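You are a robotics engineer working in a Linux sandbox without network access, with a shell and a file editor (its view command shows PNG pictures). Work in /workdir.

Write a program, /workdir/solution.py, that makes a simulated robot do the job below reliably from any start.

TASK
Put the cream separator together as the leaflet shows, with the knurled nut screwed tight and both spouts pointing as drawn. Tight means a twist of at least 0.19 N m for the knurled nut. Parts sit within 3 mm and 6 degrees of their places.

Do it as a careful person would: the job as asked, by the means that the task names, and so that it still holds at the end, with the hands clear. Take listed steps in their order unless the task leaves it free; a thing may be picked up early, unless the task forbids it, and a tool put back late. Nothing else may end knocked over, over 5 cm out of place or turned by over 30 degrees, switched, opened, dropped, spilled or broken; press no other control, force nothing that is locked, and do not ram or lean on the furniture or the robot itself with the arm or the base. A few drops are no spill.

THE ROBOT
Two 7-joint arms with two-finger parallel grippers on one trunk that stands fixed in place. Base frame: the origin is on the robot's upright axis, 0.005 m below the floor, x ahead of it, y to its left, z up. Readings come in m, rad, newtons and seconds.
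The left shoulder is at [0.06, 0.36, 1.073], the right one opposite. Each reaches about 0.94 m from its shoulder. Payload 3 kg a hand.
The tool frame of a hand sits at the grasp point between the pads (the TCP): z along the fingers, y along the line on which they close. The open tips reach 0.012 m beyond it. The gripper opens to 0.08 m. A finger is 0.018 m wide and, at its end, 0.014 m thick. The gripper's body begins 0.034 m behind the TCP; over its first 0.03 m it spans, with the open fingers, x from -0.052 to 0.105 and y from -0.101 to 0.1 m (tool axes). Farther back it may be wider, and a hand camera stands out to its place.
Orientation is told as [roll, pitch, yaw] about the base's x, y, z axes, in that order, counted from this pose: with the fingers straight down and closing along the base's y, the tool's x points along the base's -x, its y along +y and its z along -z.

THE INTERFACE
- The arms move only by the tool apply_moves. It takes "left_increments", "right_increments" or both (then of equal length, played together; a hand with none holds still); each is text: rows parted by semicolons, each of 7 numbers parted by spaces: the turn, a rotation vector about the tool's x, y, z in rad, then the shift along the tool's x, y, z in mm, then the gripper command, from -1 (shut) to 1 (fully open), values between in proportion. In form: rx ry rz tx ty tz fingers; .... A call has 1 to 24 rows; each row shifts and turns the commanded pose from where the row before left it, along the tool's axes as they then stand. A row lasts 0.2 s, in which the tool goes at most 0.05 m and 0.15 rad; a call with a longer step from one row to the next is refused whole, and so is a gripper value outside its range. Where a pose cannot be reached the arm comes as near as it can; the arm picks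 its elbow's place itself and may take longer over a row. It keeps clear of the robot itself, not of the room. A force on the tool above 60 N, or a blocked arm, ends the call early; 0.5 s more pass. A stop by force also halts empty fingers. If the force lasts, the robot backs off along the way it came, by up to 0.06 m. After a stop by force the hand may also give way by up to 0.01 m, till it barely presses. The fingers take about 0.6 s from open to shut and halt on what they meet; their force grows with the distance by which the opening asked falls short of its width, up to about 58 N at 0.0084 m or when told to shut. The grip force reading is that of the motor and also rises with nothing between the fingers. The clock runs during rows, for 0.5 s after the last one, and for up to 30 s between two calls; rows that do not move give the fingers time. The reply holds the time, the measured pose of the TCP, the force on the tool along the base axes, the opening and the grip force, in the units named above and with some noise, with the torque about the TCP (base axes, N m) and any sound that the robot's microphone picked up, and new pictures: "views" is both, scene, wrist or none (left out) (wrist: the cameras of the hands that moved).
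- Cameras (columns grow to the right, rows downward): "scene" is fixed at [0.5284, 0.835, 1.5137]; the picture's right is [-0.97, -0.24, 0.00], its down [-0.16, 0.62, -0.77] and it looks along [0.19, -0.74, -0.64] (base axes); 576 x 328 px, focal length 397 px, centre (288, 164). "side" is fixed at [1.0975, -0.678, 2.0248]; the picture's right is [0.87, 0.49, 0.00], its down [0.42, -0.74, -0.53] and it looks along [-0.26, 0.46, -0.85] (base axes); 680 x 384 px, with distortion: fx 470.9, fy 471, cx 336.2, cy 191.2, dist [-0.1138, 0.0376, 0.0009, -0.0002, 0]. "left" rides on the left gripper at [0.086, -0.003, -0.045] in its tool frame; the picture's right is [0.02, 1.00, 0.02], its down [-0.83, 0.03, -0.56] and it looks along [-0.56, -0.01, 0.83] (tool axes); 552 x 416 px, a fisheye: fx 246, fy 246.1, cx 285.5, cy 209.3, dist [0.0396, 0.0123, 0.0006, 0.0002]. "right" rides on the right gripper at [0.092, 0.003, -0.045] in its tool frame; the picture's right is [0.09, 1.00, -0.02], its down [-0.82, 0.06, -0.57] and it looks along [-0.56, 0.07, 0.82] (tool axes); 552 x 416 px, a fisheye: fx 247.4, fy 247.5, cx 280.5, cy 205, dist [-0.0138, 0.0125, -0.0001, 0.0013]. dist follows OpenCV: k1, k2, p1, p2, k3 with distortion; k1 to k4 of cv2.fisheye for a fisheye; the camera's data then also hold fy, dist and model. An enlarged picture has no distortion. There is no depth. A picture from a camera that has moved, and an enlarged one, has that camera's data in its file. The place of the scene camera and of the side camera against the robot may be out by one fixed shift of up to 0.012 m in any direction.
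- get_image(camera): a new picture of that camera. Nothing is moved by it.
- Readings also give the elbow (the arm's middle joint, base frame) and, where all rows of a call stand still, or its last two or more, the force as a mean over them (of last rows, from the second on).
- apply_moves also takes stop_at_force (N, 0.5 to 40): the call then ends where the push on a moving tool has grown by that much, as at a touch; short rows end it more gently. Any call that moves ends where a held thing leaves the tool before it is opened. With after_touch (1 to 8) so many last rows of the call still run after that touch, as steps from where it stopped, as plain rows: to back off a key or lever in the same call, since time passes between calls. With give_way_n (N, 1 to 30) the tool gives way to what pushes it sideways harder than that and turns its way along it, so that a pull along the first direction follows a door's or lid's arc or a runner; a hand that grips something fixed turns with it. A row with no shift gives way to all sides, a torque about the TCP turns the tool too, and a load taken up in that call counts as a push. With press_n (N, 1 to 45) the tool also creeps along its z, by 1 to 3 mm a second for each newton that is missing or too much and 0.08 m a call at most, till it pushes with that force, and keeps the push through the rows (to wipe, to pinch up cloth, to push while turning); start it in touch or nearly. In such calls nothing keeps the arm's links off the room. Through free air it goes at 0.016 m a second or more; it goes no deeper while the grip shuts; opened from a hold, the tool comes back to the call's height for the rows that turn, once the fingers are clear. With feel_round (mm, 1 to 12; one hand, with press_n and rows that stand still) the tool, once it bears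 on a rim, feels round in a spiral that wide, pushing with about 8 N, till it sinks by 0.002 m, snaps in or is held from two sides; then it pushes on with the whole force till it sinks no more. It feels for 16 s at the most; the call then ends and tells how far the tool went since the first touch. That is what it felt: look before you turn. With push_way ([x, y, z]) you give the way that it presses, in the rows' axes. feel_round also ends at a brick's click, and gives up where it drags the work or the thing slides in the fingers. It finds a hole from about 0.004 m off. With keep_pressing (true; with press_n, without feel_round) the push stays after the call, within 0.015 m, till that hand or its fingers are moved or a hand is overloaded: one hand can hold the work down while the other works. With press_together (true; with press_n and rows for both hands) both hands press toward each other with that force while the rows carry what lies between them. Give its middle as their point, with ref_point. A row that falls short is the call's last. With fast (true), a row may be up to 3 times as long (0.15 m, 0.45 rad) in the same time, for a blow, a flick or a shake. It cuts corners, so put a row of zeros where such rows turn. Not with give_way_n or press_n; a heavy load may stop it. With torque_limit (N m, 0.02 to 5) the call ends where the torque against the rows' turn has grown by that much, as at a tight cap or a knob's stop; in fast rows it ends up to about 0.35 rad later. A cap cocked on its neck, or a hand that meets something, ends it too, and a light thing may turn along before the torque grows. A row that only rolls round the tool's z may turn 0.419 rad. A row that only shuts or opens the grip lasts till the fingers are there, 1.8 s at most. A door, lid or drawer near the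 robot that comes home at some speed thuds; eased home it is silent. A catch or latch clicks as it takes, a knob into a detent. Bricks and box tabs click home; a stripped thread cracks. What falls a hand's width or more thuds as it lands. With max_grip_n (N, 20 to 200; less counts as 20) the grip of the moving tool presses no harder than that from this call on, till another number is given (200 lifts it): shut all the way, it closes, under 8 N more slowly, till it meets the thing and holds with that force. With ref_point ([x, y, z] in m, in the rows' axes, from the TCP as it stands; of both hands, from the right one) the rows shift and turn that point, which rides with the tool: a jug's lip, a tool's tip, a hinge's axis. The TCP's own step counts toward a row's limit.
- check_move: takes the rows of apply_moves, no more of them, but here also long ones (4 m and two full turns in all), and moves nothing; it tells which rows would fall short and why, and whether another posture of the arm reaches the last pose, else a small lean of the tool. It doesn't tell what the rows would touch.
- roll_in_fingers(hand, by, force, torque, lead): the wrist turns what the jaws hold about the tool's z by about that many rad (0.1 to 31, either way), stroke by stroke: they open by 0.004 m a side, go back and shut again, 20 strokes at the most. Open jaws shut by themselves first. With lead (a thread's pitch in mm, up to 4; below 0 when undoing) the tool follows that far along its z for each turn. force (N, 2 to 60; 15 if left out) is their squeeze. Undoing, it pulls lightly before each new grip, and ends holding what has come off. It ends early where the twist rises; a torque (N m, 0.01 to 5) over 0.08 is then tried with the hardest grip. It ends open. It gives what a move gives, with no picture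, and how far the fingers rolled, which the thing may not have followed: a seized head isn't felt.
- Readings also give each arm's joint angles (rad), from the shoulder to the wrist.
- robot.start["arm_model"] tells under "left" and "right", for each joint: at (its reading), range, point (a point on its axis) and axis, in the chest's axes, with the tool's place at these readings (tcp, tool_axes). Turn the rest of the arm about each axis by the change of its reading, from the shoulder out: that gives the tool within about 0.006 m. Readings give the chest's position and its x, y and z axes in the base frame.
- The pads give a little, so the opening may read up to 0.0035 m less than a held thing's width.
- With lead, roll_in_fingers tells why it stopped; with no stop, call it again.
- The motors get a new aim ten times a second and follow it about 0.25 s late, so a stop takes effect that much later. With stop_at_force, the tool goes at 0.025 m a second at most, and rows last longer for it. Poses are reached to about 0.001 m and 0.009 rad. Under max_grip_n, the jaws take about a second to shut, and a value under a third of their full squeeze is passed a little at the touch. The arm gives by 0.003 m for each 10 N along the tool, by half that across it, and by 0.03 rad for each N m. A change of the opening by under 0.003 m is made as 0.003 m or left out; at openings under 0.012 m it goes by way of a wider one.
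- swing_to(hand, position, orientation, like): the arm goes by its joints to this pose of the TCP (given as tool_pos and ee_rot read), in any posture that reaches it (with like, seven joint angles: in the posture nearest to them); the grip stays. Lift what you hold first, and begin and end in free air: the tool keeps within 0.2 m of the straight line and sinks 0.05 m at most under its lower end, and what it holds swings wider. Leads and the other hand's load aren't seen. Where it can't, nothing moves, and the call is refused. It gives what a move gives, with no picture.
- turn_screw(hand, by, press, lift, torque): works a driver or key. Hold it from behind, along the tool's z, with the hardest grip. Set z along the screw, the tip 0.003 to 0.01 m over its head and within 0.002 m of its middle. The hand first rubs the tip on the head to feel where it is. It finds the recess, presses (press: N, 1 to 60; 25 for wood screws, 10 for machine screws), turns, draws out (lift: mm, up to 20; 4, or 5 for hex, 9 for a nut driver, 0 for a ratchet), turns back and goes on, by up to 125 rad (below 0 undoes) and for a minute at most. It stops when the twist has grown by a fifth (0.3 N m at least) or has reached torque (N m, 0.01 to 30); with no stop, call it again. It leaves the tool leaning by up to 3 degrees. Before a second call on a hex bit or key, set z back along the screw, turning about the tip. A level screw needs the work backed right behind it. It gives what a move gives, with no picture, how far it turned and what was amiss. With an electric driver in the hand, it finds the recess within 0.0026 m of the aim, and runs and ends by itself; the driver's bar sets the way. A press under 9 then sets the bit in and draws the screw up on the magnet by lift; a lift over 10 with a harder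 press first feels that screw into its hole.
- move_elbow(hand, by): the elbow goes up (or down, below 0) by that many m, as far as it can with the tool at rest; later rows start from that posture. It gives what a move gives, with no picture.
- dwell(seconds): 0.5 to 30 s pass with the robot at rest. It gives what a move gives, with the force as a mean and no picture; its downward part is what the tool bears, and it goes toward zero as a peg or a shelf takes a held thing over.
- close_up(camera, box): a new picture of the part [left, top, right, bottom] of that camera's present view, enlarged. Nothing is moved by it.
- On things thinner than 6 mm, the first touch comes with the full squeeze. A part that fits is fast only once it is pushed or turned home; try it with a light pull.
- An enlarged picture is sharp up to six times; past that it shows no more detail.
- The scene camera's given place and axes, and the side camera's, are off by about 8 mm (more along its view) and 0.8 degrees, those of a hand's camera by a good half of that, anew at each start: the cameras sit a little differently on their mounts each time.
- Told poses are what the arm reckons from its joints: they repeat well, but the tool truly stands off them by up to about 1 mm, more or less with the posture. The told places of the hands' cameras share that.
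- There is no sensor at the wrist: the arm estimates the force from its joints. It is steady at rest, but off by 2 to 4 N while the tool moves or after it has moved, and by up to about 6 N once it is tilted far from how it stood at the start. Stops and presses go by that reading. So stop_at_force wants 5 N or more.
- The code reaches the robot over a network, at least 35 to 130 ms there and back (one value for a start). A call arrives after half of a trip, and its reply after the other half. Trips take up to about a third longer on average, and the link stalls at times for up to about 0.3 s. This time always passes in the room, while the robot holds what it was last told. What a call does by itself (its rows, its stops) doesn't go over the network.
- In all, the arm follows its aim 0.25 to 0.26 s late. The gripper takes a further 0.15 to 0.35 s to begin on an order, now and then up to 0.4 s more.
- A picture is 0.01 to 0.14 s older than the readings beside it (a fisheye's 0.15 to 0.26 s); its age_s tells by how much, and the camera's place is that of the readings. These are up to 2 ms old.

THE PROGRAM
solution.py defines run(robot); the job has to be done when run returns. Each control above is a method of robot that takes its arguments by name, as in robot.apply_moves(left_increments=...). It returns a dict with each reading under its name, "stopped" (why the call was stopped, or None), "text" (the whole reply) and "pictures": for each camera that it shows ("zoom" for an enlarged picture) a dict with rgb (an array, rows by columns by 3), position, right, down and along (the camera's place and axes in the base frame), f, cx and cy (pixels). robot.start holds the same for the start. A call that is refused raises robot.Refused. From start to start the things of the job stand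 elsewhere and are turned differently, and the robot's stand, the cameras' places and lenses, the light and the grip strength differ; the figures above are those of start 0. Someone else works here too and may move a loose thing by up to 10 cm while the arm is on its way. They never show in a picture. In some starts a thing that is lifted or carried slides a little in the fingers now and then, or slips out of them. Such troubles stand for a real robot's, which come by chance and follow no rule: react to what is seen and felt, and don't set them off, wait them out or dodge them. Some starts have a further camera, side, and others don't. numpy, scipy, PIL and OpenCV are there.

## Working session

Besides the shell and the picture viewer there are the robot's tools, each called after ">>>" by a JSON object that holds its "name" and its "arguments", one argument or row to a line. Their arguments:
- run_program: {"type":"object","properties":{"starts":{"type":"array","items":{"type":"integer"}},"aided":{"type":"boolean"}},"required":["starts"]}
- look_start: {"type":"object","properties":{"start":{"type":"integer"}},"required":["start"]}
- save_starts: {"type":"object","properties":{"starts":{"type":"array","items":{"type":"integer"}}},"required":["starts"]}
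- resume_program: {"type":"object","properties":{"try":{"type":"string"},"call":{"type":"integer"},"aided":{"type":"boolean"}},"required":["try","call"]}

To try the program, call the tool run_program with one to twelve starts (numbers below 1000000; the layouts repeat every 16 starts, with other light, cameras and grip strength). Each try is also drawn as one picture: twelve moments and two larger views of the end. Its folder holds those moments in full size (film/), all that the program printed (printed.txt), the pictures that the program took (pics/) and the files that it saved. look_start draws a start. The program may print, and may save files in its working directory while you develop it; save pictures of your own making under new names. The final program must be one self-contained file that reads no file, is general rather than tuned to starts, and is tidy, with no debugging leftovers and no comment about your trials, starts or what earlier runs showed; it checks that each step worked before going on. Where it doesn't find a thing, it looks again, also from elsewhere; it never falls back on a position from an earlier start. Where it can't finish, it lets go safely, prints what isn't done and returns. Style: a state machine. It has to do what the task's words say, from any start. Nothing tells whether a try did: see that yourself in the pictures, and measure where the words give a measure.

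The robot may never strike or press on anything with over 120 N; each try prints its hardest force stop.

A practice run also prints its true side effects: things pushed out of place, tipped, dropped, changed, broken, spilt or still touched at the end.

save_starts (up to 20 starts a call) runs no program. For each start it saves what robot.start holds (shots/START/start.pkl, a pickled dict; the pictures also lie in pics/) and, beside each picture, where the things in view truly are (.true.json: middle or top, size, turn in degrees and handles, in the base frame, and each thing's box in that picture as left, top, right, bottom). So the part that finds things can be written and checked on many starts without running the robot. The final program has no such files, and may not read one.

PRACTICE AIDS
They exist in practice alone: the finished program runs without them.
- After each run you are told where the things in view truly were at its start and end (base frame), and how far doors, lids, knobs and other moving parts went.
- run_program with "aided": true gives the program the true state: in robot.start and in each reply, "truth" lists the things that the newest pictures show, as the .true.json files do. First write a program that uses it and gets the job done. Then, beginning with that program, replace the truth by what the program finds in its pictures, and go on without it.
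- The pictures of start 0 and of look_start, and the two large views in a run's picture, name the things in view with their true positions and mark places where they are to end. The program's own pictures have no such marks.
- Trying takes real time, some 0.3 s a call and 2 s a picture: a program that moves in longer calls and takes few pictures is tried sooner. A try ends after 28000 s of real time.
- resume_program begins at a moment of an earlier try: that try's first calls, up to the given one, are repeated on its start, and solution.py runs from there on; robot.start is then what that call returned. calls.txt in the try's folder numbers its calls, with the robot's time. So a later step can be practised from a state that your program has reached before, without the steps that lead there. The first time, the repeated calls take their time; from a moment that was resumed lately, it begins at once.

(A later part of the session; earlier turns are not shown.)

```bash
cd /workdir/dev; cat src/40_hand.py; cat src/10_geometry.py
```

```text
# ---------------------------------------------------------------------------------------------
# Moving
# ---------------------------------------------------------------------------------------------

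class Setback(Exception):
    """A step didn't work out."""


ARM_SPAN = 0.714                    # shoulder to wrist, just short of a stretched elbow
WRIST_BACK, WRIST_ASIDE = 0.207, 0.088      # the wrist's place, from the TCP
ARM_GIVE = 0.0003                   # for each newton, at the least
WIDE_OPEN = 0.08
PICTURE_AGE = 0.4                   # the arm has to stand still this long before a picture


def lean_and_yaw(tool):
    """Splits a tool pose into a turn about the upright and the lean that follows it."""
    axis = np.cross(-UP, tool[:3, 2])
    lean = unit(axis) * np.arctan2(np.linalg.norm(axis), -tool[2, 2])
    return lean, heading_of(turn(*-lean) @ tool @ FINGERS_DOWN)


def tool_pose(place, yaw=0.0, pitch=0.0):
    return standing(place, yaw) @ turn(y=pitch) @ FINGERS_DOWN


class Hand:
    def __init__(self, robot, side):
        self.robot, self.side = robot, side
        self.outward = 1 if side == "left" else -1
        self.read(robot.start)
        self.aim, self.jaw = self.pose, WIDE_OPEN
        self.lens = robot.start["pictures"][side]
        self.told_mount = self.mount = inverse(self.pose) @ camera_pose(self.lens)
        model = robot.start["arm_model"][side]
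        self.shoulder = np.add(robot.start["chest position"], model["point"][0])
        self.twist_range = np.sort(np.sign(model["axis"][6][2]) * np.array(model["range"][6]))
        self.rest = tool_pose((0.42, 0.52 * self.outward, 1.17))
        self.base = None            # the separator's base, as this arm measures it

    def read(self, reply):
        self.reply = reply
        self.pose = shift(*reply[f"{self.side}_tool_pos"])
        self.pose[:3, :3] = Rotation.from_euler("xyz", reply[f"{self.side}_ee_rot"]).as_matrix()
        self.pose = self.pose @ FINGERS_DOWN
        self.opening = reply[f"{self.side}_opening"]
        self.force = np.array(reply[f"{self.side}_wrist_force"])
        return reply

    def bearing(self, place):
        return np.arctan2(place[1] - self.shoulder[1], place[0] - self.shoulder[0])

    def twist(self, tool):
        """About how far the last joint is turned at a pose."""
        middle = self.twist_range.mean()
        return middle + wrapped(lean_and_yaw(tool)[1] - self.bearing(place_of(tool)) - middle)

    def spare_reach(self, tool):
        x, y, z = apply(inverse(tool), self.shoulder)
        return ARM_SPAN - np.hypot(np.hypot(x, y) - WRIST_ASIDE, z + WRIST_BACK)

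    def drawn_in(self, tool):
        """The pose, shifted toward the shoulder if the arm is too short for it."""
        short = 1.2 * min(0.0, self.spare_reach(tool))
        return shift(*apply(turn(z=self.bearing(place_of(tool))), (short, 0, 0))) @ tool

    def strain(self, tool):
        """0 for an easy pose, rising toward the arm's limits, and infinite beyond them."""
        reach = self.spare_reach(tool)
        twist = np.ptp(self.twist_range) / 2 - abs(self.twist(tool) - self.twist_range.mean()) - 0.2
        if reach < 0 or twist < 0:
            return np.inf
        return max(0, 1 - reach / 0.02) ** 2 + 0.5 * max(0, 1 - twist / 0.3)

    def way_to(self, goal):
        """Poses from here to the goal, turning the way that the last joint allows."""
        ends = [np.r_[place_of(tool), lean_and_yaw(tool)[0],
                      self.twist(tool) + self.bearing(place_of(tool))] for tool in (self.aim, goal)]
        change = ends[1] - ends[0]
        count = int(max(np.linalg.norm(change[:2]) / 0.025, np.linalg.norm(change[3:]) / 0.12)) + 2
        return [shift(*at[:3]) @ turn(*at[3:6]) @ turn(z=at[6]) @ FINGERS_DOWN
                for at in np.linspace(*ends, count)]

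    def move(self, *goals, pace=0.045, spin=0.14, **options):
        """Goes through the poses in straight lines. Tells whether it did so without a stop."""
        poses = [self.aim]
        for goal in goals:
            start, step = poses[-1], inverse(poses[-1]) @ goal
            count = int(max(np.linalg.norm(place_of(step)) / pace,
                            np.linalg.norm(turn_of(step)) / spin)) + 1
            poses += [between(start, goal, (i + 1) / count) for i in range(count)]
        for first in range(0, len(poses) - 1, 24):
            leg = poses[first:first + 25]
            rows = [[*turn_of(step), *place_of(step) / MM, 2 * self.jaw / WIDE_OPEN - 1]
                    for step in (inverse(a) @ b for a, b in zip(leg, leg[1:]))]
            text = "; ".join(" ".join(f"{value:.5f}" for value in row) for row in rows)
            self.read(self.robot.apply_moves(**{f"{self.side}_increments": text}, **options))
            if self.reply["stopped"] or "out of reach" in self.reply["text"]:
                self.aim = self.nearest_on(leg)
                return False
            self.aim = leg[-1]
        return True

    def nearest_on(self, poses):
        """Where along the poses a stopped move has left the commanded pose."""
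        def gap(pose):
            miss = inverse(pose) @ self.pose
            return np.hypot(np.linalg.norm(place_of(miss)), 0.1 * np.linalg.norm(turn_of(miss)))

        nearest = min((between(a, b, share) for a, b in zip(poses, poses[1:])
                       for share in np.linspace(0, 1, 21)), key=gap)
        return nearest if gap(nearest) < 0.004 else self.pose

    def settle(self, goal, point=(0, 0, 0), within=0.35 * MM, side=None):
        """Moves in free air till a point of the tool is where the goal pose has it.

        The joints stick in very short moves, so each try takes a run-up from above and aside.
        """
        if side is None:
            side = apply(turn(z=self.bearing(place_of(goal))), (0, 1, 0))
        run_up = shift(*0.004 * (side + UP)) @ goal
        for share in (1.0, 0.7, 0.7, 0.7, 0.0):
            if not self.move(run_up, run_up, goal, pace=0.02) and self.reply["stopped"]:
                raise Setback(f"the {self.side} arm was stopped on its way")
            error = apply(self.pose, point) - apply(goal, point)
            twist = turn_of(self.pose @ inverse(goal))
            twist *= abs(twist) > 0.007
            if np.linalg.norm(error * (1, 1, 0.5)) < within and not twist.any():
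                break
            self.aim = nudged(self.aim, share * np.r_[error, twist], apply(goal, point))

    def feel_to(self, goal, force=6.0, pace=0.004):
        """Goes to the goal gently. Tells whether it got there without touching anything."""
        return self.move(goal, pace=pace, stop_at_force=force)

    def feel_round(self):
        """Presses down lightly and goes round in a small spiral, till the held part sinks."""
        down = (self.aim[:3, :3].T @ -UP).tolist()
        self.move(*[self.aim] * 8, press_n=10, push_way=down, feel_round=3)
        self.ease()

    def push_down(self, force, most):
        """Pushes in short steps, till the force is reached or the tool has sunk by the most."""
        lowest = self.pose[2, 3] - most
        for _ in range(40):
            moved = self.move(shift(z=-0.002) @ self.aim)
            if not moved or self.force[2] > force or self.pose[2, 3] < lowest:
                break
        self.ease()

    def ease(self):
        """Takes a downward push off without lifting the tool."""
        for _ in range(6):
            if self.force[2] > 4:
                self.move(shift(z=ARM_GIVE * self.force[2]) @ self.aim)
        self.aim = self.pose

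    def rise(self, by):
        return self.feel_to(shift(z=by) @ self.aim, 25, 0.005)

    def set_jaw(self, opening, **options):
        self.jaw = float(np.clip(opening, 0, WIDE_OPEN))
        self.move(self.aim, **options)

    def viewpoint(self, target, distance, yaw, pitch, aside):
        """The tool pose from which the camera has the target that far ahead and aside."""
        tool = tool_pose((0, 0, 0), yaw, pitch)
        return shift(*(target - apply(tool @ self.mount, (aside, 0, distance)))) @ tool

    def look(self, target=None, radius=None):
        """A picture: the whole view, or an enlarged one of a ball round the target."""
        time.sleep(PICTURE_AGE)
        if target is None:
            picture = self.robot.get_image(camera=self.side)["pictures"][self.side]
        else:
            seen = apply(inverse(self.pose @ self.mount), target)
            half = max(42, self.lens["f"] * np.arctan2(radius, np.linalg.norm(seen)))
            size = np.array(self.lens["rgb"].shape[1::-1])
            centre = np.clip(lens_pixels(self.lens, seen), half, size - half)
            box = [int(edge) for edge in (*(centre - half), *(centre + half))]
            picture = self.robot.close_up(camera=self.side, box=box)["pictures"]["zoom"]
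        tool = camera_pose(picture) @ inverse(self.told_mount)
        return View(picture, tool, self.mount, self.opening)

    def hull(self, opening, spacing=(0.015, 0.012, 0.04)):
        """Points on the underside and the sides of the hand, in the tool frame."""
        camera = place_of(self.told_mount)
        boxes = finger_boxes(opening) + [
            ((-0.032, -0.035, -0.105), (0.06, 0.035, -0.078)),
            ((-0.053, -0.017, -0.08), (-0.03, 0.017, -0.044)),
            (camera + (-0.016, -0.015, -0.035), camera + (0.026, 0.015, 0.004)),
            ((-0.06, -0.09, -0.2), (0.06, 0.09, -0.105))]
        return np.vstack([grid(*map(np.linspace, low, high, (np.subtract(high, low) // spacing).astype(int) + 2))
                          for low, high in boxes])

    def forearm(self, tool):
        """Points under the wrist and the forearm, in the base frame."""
        toward = unit(apply(inverse(tool), self.shoulder) * (1, 1, 0))
        wrist = apply(tool, toward * WRIST_ASIDE - UP * WRIST_BACK)
        frame = standing(wrist, self.bearing(wrist)) @ turn(y=0.2)
        return apply(frame, grid(np.arange(-0.2, 0.05, 0.04), (-0.07, 0, 0.07), (-0.06,)))

    def room(self, tool, opening, obstacles):
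        """The arm's least gap to the obstacles; the fingertips may come right down on one."""
        hull = np.minimum(self.hull(opening), (1, 1, TIP - 0.008))
        return clearance(np.vstack([apply(tool, hull), self.forearm(tool)]), obstacles)


def columns(body):
    """Upright columns that cover a body, as rows of x, y, radius and the height of the top."""
    shape = body.shape
    if tilt_of(body.pose) > 0.3:
        return [[*body.middle[:2], body.extent, body.top]]
    spots = [(0, r, z) for r, z in shape.profile
             if not any(r2 >= r and z2 >= z and (r2, z2) != (r, z) for r2, z2 in shape.profile)]
    for low, high in shape.boxes:
        top = high[2] if shape is PLUG else high[2] + 10
        spots += [(x, high[1] + 2, top) for x in np.linspace(low[0] + 6, high[0] - 6, 5)]
    return [[*apply(body.drawing, (x, 0, z))[:2], r * body.size, apply(body.drawing, (x, 0, z))[2]]
            for x, r, z in spots]


def gaps(points, obstacles):
    """For each point and column: how far the point is beside it, and how far above it."""
    beside = np.hypot(points[:, None, 0] - obstacles[:, 0], points[:, None, 1] - obstacles[:, 1])
    return beside - obstacles[:, 2], points[:, None, 2] - obstacles[:, 3]


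def clearance(points, obstacles):
    return np.maximum(*gaps(points, obstacles)).min()


"""Puts the cream separator together as its leaflet shows.

The parts are found by matching their outlines to the edges in the hand cameras' pictures. A state
machine (class Assembly) takes them one by one: find, grip, carry, line up, seat, let go, check.
Lengths are in metres and poses are 4x4 matrices; only the drawings of the parts are in millimetres.
"""
import time
from contextlib import suppress
from dataclasses import dataclass, field
from functools import cached_property
from itertools import chain, product

import cv2
import numpy as np
from scipy.spatial import Delaunay, KDTree
from scipy.spatial.transform import Rotation

MM = 0.001
UP = np.array([0.0, 0.0, 1.0])


# ---------------------------------------------------------------------------------------------
# Poses
# ---------------------------------------------------------------------------------------------

def shift(x=0.0, y=0.0, z=0.0):
    pose = np.eye(4)
    pose[:3, 3] = x, y, z
    return pose


def turn(x=0.0, y=0.0, z=0.0):
    pose = np.eye(4)
    pose[:3, :3] = cv2.Rodrigues(np.array([x, y, z], float))[0]
    return pose


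FINGERS_DOWN = np.diag([-1.0, 1.0, -1.0, 1.0])
inverse = np.linalg.inv


def apply(pose, points):
    return np.asarray(points) @ pose[:3, :3].T + pose[:3, 3]


def place_of(pose):
    return pose[:3, 3].copy()


def turn_of(pose):
    return Rotation.from_matrix(pose[:3, :3]).as_rotvec()


def heading_of(pose):
    return np.arctan2(pose[1, 0], pose[0, 0])


def tilt_of(pose):
    return np.arccos(np.clip(pose[2, 2], -1, 1))


def standing(place, heading=0.0):
    return shift(*place) @ turn(z=heading)


def nudged(pose, by, about=None):
    """The pose shifted by by[:3] and turned by by[3:] about a point, all in the base's axes."""
    about = place_of(pose) if about is None else about
    return shift(*(about + by[:3])) @ turn(*by[3:]) @ shift(*-about) @ pose


def moved_in(frame, pose, by):
    """The pose shifted by by[:3] and turned by by[3:], along and about the axes of a frame."""
    return frame @ shift(*by[:3]) @ turn(*by[3:]) @ inverse(frame) @ pose


def between(first, second, share):
    step = np.r_[place_of(second) - place_of(first), turn_of(second @ inverse(first))]
    return nudged(first, share * step)


def apart(first, second):
    """The distance of two poses as seen from above."""
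    return np.linalg.norm(first[:2, 3] - second[:2, 3])


def wrapped(angle, period=2 * np.pi):
    return (angle + period / 2) % period - period / 2


def unit(vectors):
    return vectors / (np.linalg.norm(vectors, axis=-1, keepdims=True) + 1e-12)


def steps(span, step):
    """Values from -span to span."""
    count = int(round(span / step))
    return np.arange(-count, count + 1) * step


def grid(xs, ys, zs=(0.0,)):
    return np.stack(np.meshgrid(xs, ys, zs, indexing="ij"), -1).reshape(-1, 3)
```

```bash
cd /workdir/dev; cat src/30_vision.py
```

```text
# ---------------------------------------------------------------------------------------------
# Seeing
# ---------------------------------------------------------------------------------------------

def sample(image, pixels):
    """The image's values at pixel places of any array shape; zero outside it."""
    flat = pixels.reshape(-1, 2)
    padded = np.zeros((-(-max(len(flat), 1) // 512) * 512, 2), np.float32)
    padded[:len(flat)] = flat
    values = cv2.remap(image, padded.reshape(-1, 512, 2), None, cv2.INTER_LINEAR)
    values = values.reshape(len(padded), -1)
    return values[:len(flat)].reshape(*pixels.shape[:-1], values.shape[1])


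def camera_pose(picture):
    pose = shift(*picture["position"])
    axes = np.stack([picture["right"], picture["down"], picture["along"]], 1)
    pose[:3, :3] = Rotation.from_matrix(axes).as_matrix()
    return pose


def lens_pixels(lens, points):
    """Where points, given in the camera's frame, show in its picture."""
    x, y, z = points[..., 0], points[..., 1], points[..., 2]
    if lens.get("model") == "fisheye":
        off_axis = np.hypot(x, y) + 1e-9
        angle = np.arctan2(off_axis, z)
        gain = angle * np.polyval([*lens["dist"][::-1], 1.0], angle ** 2) / off_axis
    else:
        gain = 1 / np.maximum(z, 1e-3)
    return np.stack([lens["cx"] - 0.5 + lens["f"] * gain * x,
                     lens["cy"] - 0.5 + lens.get("fy", lens["f"]) * gain * y], -1)


class View:
    """A hand camera's picture, with the poses of the camera (eye) and the tool."""

    def __init__(self, picture, tool, mount, opening):
        self.picture, self.tool, self.eye = picture, tool, tool @ mount
        self.gripper = finger_boxes(opening)
        self.blurred = {}

    @cached_property
    def gradient(self):
        image = cv2.GaussianBlur(np.sqrt(self.picture["rgb"].astype(np.float32) + 4), (0, 0), 1.1)
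        return cv2.Sobel(image, -1, 1, 0) / 8, cv2.Sobel(image, -1, 0, 1) / 8

    @cached_property
    def grain(self):
        """The gradient below which an edge can't be told from noise."""
        across, down = self.gradient
        strength = np.sqrt((across ** 2 + down ** 2).sum(2))
        return 2.6 * np.quantile(np.append(strength[strength > 1e-3], 0.02), 0.35)

    @cached_property
    def edge_map(self):
        """Thinned edges, as the cosine and sine of twice their normal's angle."""
        across, down = self.gradient
        xx, xy, yy = (across ** 2).sum(2), (across * down).sum(2), (down ** 2).sum(2)
        spread = np.hypot(xx - yy, 2 * xy) + 1e-9
        strength = np.sqrt((xx + yy + spread) / 2)
        angle = np.arctan2(2 * xy, xx - yy) / 2
        here = np.dstack(np.indices(strength.shape)[::-1])
        normal = np.dstack([np.cos(angle), np.sin(angle)])
        ridge = ((strength >= sample(strength, here + normal)[..., 0])
                 & (strength > sample(strength, here - normal)[..., 0]))
        weight = ridge * strength ** 4 / (strength ** 4 + self.grain ** 4) / spread
        return np.dstack([weight * (xx - yy), weight * 2 * xy]).astype(np.float32)

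    @cached_property
    def colours(self):
        image = cv2.GaussianBlur(self.picture["rgb"].astype(np.float32), (0, 0), 1.0)
        red, green, blue = np.log(image + 6).transpose(2, 0, 1)
        masks = {"red": red - green > 0.45,
                 "blue": (blue - red > 0.4) & (blue - green > 0.15),
                 "yellow": (green - blue > 0.4) & (abs(red - green - 0.28) < 0.33)}
        plain = ~(masks["red"] | masks["blue"] | masks["yellow"])
        greenness = green - (red + blue) / 2
        table = np.quantile(np.append(greenness[plain], 0), 0.8)
        masks["grey"] = plain & (greenness < table - 0.08)
        masks["pale"] = (red > green) & ~masks["red"]
        return {name: mask.astype(np.float32) for name, mask in masks.items()}

    def pixels(self, points):
        return lens_pixels(self.picture, apply(inverse(self.eye), points))

    def pixel_size(self, point):
        """The length that one pixel covers at a point."""
        ends = self.pixels(np.array([point, point + MM * self.eye[:3, 0]]))
        return MM / np.linalg.norm(ends[1] - ends[0])

    def shows(self, points):
        """Which points lie in the picture and aren't behind the gripper."""
        pixels = self.pixels(points)
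        seen = ((pixels > 3) & (pixels < np.array(self.picture["rgb"].shape[1::-1]) - 4)).all(1)
        eye = place_of(inverse(self.tool) @ self.eye)
        rays = apply(inverse(self.tool), points) - eye + 1e-9
        for low, high in self.gripper:
            ends = np.stack([(low - eye - MM / 2) / rays, (high - eye + MM / 2) / rays])
            enters, leaves = ends.min(0).max(1), ends.max(0).min(1)
            seen &= ~((enters < leaves) & (enters < 1) & (leaves > 0))
        return seen

    def project_edges(self, points, tangents):
        pixels = self.pixels(points)
        along = unit(self.pixels(points + 1e-4 * tangents) - pixels)
        return pixels, np.stack([-along[..., 1], along[..., 0]], -1)

    def agreement(self, pixels, normals, blur):
        """About 1 where the picture has an edge with that normal, about 0 elsewhere."""
        if blur not in self.blurred:
            self.blurred[blur] = cv2.GaussianBlur(self.edge_map, (0, 0), blur) * blur * 2.5
        found = sample(self.blurred[blur], pixels)
        x, y = normals[..., 0], normals[..., 1]
        return np.minimum(found[..., 0] * (x * x - y * y) + found[..., 1] * 2 * x * y, 1.0)

    def nearest_edges(self, pixels, normals, window):
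        """Looks for an edge along each normal; gives whether there is one, and where."""
        offsets = steps(window + 0.5, 0.5)
        probes = pixels[:, None] + offsets[:, None] * normals[:, None]
        across, down = (sample(image, probes) for image in self.gradient)
        strength = np.linalg.norm(across * normals[:, None, :1] + down * normals[:, None, 1:], axis=2)
        whole = np.sqrt((across ** 2 + down ** 2).sum(2))[:, 1:-1]
        before, at, after = strength[:, :-2], strength[:, 1:-1], strength[:, 2:]
        peak = (at >= before) & (at > after) & (at > 0.7 * self.grain) & (at > 0.85 * whole)
        worth = peak * np.sqrt(at) * np.exp(-(offsets[1:-1] / window) ** 2)
        best = np.arange(len(pixels)), worth.argmax(1)
        fine = 0.25 * (before - after)[best] / np.minimum((before - 2 * at + after)[best], -1e-9)
        return worth[best] > 0, pixels + normals * (offsets[best[1] + 1] + fine)[:, None]


def outline(view, body, others=()):
    """The body's edges that the view should show, as points and tangents in the base frame."""
    samples, eye = body.shape.samples, place_of(view.eye)
    points = apply(body.drawing, samples[:, :3])
    tangents = samples[:, 3:6] @ body.pose[:3, :3].T
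    bulge = unit(np.cross(tangents, eye - points)) * samples[:, 6:] * body.size
    rounded = samples[:, 6] > 0
    points = np.vstack([points + bulge, (points - bulge)[rounded]])
    tangents = np.vstack([tangents, tangents[rounded]])
    seen = view.shows(points)
    for blocker in (body, *others):
        seen[seen] = ~blocker.hides(points[seen], eye)
    return points[seen], tangents[seen]


def rate(view, points, tangents, blur):
    """How well each of many outlines matches the picture."""
    scores = view.agreement(*view.project_edges(points, tangents), max(1, round(blur)))
    return scores.sum(1) / max(points.shape[1], 20)


def search(view, guesses, span, others=(), axes=np.eye(3)):
    """The best match among the guessed bodies, each shifted by up to span along two axes."""
    pixel = view.pixel_size(guesses[0].middle)
    step = max(span / 14, 1.5 * pixel)
    best = guesses[0].at(guesses[0].pose, -1.0)
    for body in guesses:
        points, tangents = outline(view, body, others)
        moved = np.zeros(3)
        for reach, stride, skip in ((span, step, 2), (2 * step, max(step / 4, pixel), 1)):
            shifts = moved + grid(steps(reach, stride), steps(reach, stride)) @ axes.T
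            ratings = rate(view, points[::skip] + shifts[:, None], tangents[::skip],
                           0.7 * stride / pixel)
            moved = shifts[ratings.argmax()]
        if ratings.max() > best.match:
            best = body.at(shift(*moved) @ body.pose, ratings.max())
    return best


def pair_edges(view, body, window, others=()):
    """Points of the body's drawing with the edge pixels found for them, and the edges' normals."""
    points, tangents = outline(view, body, others)
    pixels, normals = view.project_edges(points, tangents)
    found, pixels = view.nearest_edges(pixels, normals, window)
    return apply(inverse(body.drawing), points[found]), pixels[found], normals[found]


def misfit(view, eye, body, pairs):
    points, pixels, normals = pairs
    shown = lens_pixels(view.picture, apply(inverse(eye) @ body.drawing, points))
    return ((shown - pixels) * normals).sum(1)


def solve(errors, values, leeway, tolerances=(2.0, 1.0, 0.7)):
    """Robust least squares on errors in pixels; each value is expected within its leeway of 0."""
    leeway = np.asarray(leeway, float)
    free = np.flatnonzero(leeway)
    values = np.array(values, float)
    for tolerance in tolerances:
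        now = errors(values)
        slopes = np.stack([(errors(values + 1e-6 * np.eye(len(values))[i]) - now) / 1e-6
                           for i in free], 1) * leeway[free]
        weights = 0.3 / (1 + (now / tolerance) ** 2)
        normal = slopes.T @ (slopes * weights[:, None]) + np.eye(len(free))
        pull = slopes.T @ (now * weights) + values[free] / leeway[free]
        values[free] -= np.linalg.solve(normal, pull) * leeway[free]
    return values


def match_of(views, body, others=()):
    scores = np.concatenate([view.agreement(*view.project_edges(*outline(view, body, others)), 1)
                             for view in views])
    return scores.sum() / max(len(scores), 25)


def refine(views, body, leeway, others=(), windows=(4, 2.5, 2), frame=None):
    """Fits a body's pose to the views; leeway limits its shift and turn along the frame's axes."""
    def posed(values):
        return body.at(moved_in(shift(*body.middle) if frame is None else frame, body.pose, values))

    def errors(values):
        return np.concatenate([misfit(view, view.eye, posed(values), pairs)
                               for view, pairs in zip(views, paired)])

    leeway = np.array(leeway, float)
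    leeway[5] *= body.shape.period > 0 or leeway[3] > 0
    change = np.zeros(6)
    for window in windows:
        paired = [pair_edges(view, posed(change), window, others) for view in views]
        change = solve(errors, change, leeway)
    return body.at(posed(change).pose, match_of(views, posed(change), others))


def swarm(view, body, leeway, frame, others, draws):
    """The best few of many random poses round the body's, drawn ever more narrowly."""
    points, tangents = outline(view, body, others)
    points, tangents = apply(inverse(frame), points[::2]), tangents[::2] @ frame[:3, :3]
    moves = np.zeros((1, 6))
    for spread, blur, keep in ((1.2, 1.2, 40), (0.4, 0.8, 20), (0.15, 0.5, 10), (0.06, 0.3, 5)):
        count = 4000 // len(moves)
        scatter = draws.laplace(size=(len(moves), count, 6)) * np.linspace(0, 1, count)[:, None] ** 0.3
        moves = (moves[:, None] + spread * scatter * leeway).reshape(-1, 6)
        turns = Rotation.from_rotvec(-moves[:, 3:]).as_matrix()
        ratings = rate(view, apply(frame, points @ turns + moves[:, None, :3]),
                       tangents @ turns @ frame[:3, :3].T, blur * MM / view.pixel_size(body.middle))
        ranking = np.argsort(0.005 * abs(moves / leeway).sum(1) - ratings)
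        if count < len(moves):
            ranking = ranking[np.sort(np.unique(ranking // count, return_index=True)[1])]
        moves = moves[ranking[:keep]]
    return [body.at(moved_in(frame, body.pose, move)) for move in moves]


def hunt(view, body, leeway, frame, others=()):
    """Finds a body that may be shifted and turned any way, by about leeway in the frame."""
    draws = np.random.default_rng(0)
    for widening in (1, 2, 1):
        guesses = [body] + swarm(view, body, np.multiply(leeway, widening), frame, others, draws)
        body = best_of([refine([view], guess, leeway, others, (3, 2), frame) for guess in guesses], -1)
        if body.match > 0.7:
            break
    return body


HELD_ACROSS = (0.0012, 0.0003, 0.0025, 0.01, 0.08, 0.01)
HELD_BY_WALL = (0.0015, 0.0005, 0.002, 0.025, 0.05, 0.06)
NEAR_ITS_SEAT = (0.0025, 0.0025, 0.003, 0.05, 0.05, 0.08)
ON_ITS_LEVEL = (0.01, 0.01, 0, 0, 0, 0.1)
UPRIGHT = (0.01, 0.01, 0.01, 0, 0, 0.1)
ANY_WAY = (0.01, 0.01, 0.01, 0.15, 0.15, 0.15)


def best_of(bodies, least):
    """The body that matches best, or None where none matches that well."""
    return max((body for body in bodies if body.match > least), key=lambda body: body.match, default=None)


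def stands_free(body, others):
    return all(np.linalg.norm((body.middle - other.middle)[:2]) > 0.7 * (body.radius + other.radius)
               for other in others if {body.shape, other.shape} != {PLUG, HOLDER})


def colour_share(view, body, shifts):
    """How much of the body's face has its colour, at each of many shifts."""
    face = circle(*body.shape.face)[:, :3]
    face = apply(body.drawing, face[::len(face) // 8])
    return sample(view.colours[body.shape.colour], view.pixels(face + shifts[:, None])).mean((1, 2))


def has_its_colour(view, body):
    """Bare metal passes in any case, as it mirrors what is round it."""
    return body.shape.colour == "grey" or colour_share(view, body, np.zeros((1, 3)))[0] > 0.25


def spun(body, angles):
    return [body.at(body.pose @ turn(z=angle)) for angle in angles]


def upright(body):
    """The ways in which a standing body may be turned, as far as they look different."""
    return spun(body, np.arange(0, np.pi, 0.2) if body.shape is PLUG else [0.0])


def tumbled(body, step):
    """The body turned about its middle to lie every way."""
    most = np.pi / 2 if body.shape in (RING, NUT) else np.pi    # these two have like faces
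    to_foot = shift(z=-body.shape.height * body.size / 2)
    return [body.at(standing(body.middle, way) @ turn(x=tilt) @ to_foot)
            for tilt in np.linspace(0, most, round(most / step) + 1)
            for way in np.linspace(0, 2 * np.pi, int(2 * np.pi * np.sin(tilt) / step) + 1, False)]


def candidates(view, guesses, span, count, others=(), leeway=ON_ITS_LEVEL):
    """The places within span of the guessed bodies where the picture looks most like one."""
    step = 2.5 * view.pixel_size(guesses[0].middle)
    shifts = grid(steps(span, step), steps(span, step))
    cells = np.floor(shifts[:, :2] / 0.12) @ [1, 1000]
    ratings = np.zeros((len(guesses), len(shifts)), np.float32)
    for row, guess in enumerate(guesses):
        coloured = colour_share(view, guess, shifts) > 0.55
        for cell in np.unique(cells[coloured]):
            inside = coloured & (cells == cell)
            centre = shifts[inside].mean(0)
            points, tangents = outline(view, guess.at(shift(*centre) @ guess.pose))
            skip = len(points) // 70 + 1
            ratings[row, inside] = rate(view, points[::skip] + shifts[inside, None] - centre,
                                        tangents[::skip], 2)
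    found = []
    while len(found) < count and ratings.max() > 0.25:
        row, column = np.unravel_index(ratings.argmax(), ratings.shape)
        ratings[:, np.linalg.norm(shifts - shifts[column], axis=1) < 0.015] = 0
        guess = guesses[row].at(shift(*shifts[column]) @ guesses[row].pose)
        guess = search(view, [guess], 3 * step, others)
        if guess.shape.period > np.pi:
            guess = best_heading([view], guess, np.pi)
        found.append(refine([view], guess, leeway, others, (2.5, 2)))
    return found


def locate(views, guesses, others=()):
    """The best fit to two views among the guessed bodies, which may be off in any direction."""
    fits = []
    for first, second in (views, views[::-1]):
        found = [search(first, [guess], 0.025, axes=first.eye[:3, :3]) for guess in guesses]
        for body in sorted(found, key=lambda body: -body.match)[:6]:
            body = refine([first], body, ANY_WAY, others, (8, 5, 3))
            sight = unit(body.middle - place_of(first.eye))
            axes = np.stack([sight, 0.2 * np.cross(sight, second.eye[:3, 2]), sight], 1)
            body = search(second, [body], 0.035, others, axes)
            if body.shape.period > np.pi:
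                body = best_heading(views, body, np.pi)
            fits.append(refine(views, body, ANY_WAY, others, (8, 5, 3, 2)))
    return best_of(fits, -1)


def best_heading(views, body, span):
    """The body turned about its axis till what stands out of it matches best."""
    samples = body.shape.samples
    samples = samples[np.hypot(samples[:, 0], samples[:, 1]) > body.shape.radius + 1]

    def rating(guess):
        points, tangents = apply(guess.drawing, samples[:, :3]), samples[:, 3:6] @ guess.pose[:3, :3].T
        total = 0.0
        for view in views:
            pixels, normals = view.project_edges(points, tangents)
            total += view.agreement(pixels, normals, 2).mean()
            total += sample(view.colours[body.shape.colour], pixels).mean()
        return total

    return max(spun(body, steps(span, 0.015)), key=rating)


def drawn_direction(view, plan, colour):
    """The heading of the spout of that colour in the leaflet's view from above, or None."""
    points = np.vstack([apply(turn(z=0.011 * radius), circle(radius, 0)[:, :3]) for radius in range(94, 118)])
    weights = sample(view.colours[colour], view.pixels(apply(plan.drawing, points)))[:, 0]
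    x, y, _ = weights @ unit(points)
    if 0.015 < weights.mean() < 0.06 and np.hypot(x, y) > 0.98 * weights.sum():
        return np.arctan2(y, x)
    return None


def calibrate(sightings, mount, base):
    """Finds the camera's true seat on the hand, and the base's place and size with it.

    Each sighting is a view, with the base or the fingers as fitted to that view alone. Gives the
    mount, the base and the remaining error in pixels.
    """
    def model(values):
        fitted = Body(BASE, shift(*values[6:9]) @ base.pose, base.size * (1 + values[9]))
        return mount @ shift(*values[:3]) @ turn(*values[3:6]), fitted

    def errors(values):
        seat, fitted = model(values)
        return np.concatenate([
            misfit(view, view.tool @ seat, fitted if seen.shape is BASE else seen.at(view.tool), pairs)
            for (view, seen), pairs in zip(sightings, paired)])

    paired = [pair_edges(view, seen, 2) for view, seen in sightings]
    leeway = [0.003] * 3 + [0.005] * 3 + [0.01] * 3 + [0.05]
    values = solve(errors, np.zeros(10), leeway, (50, 10, 3, 3, 2))
    return *model(values), np.median(abs(errors(values)))
```

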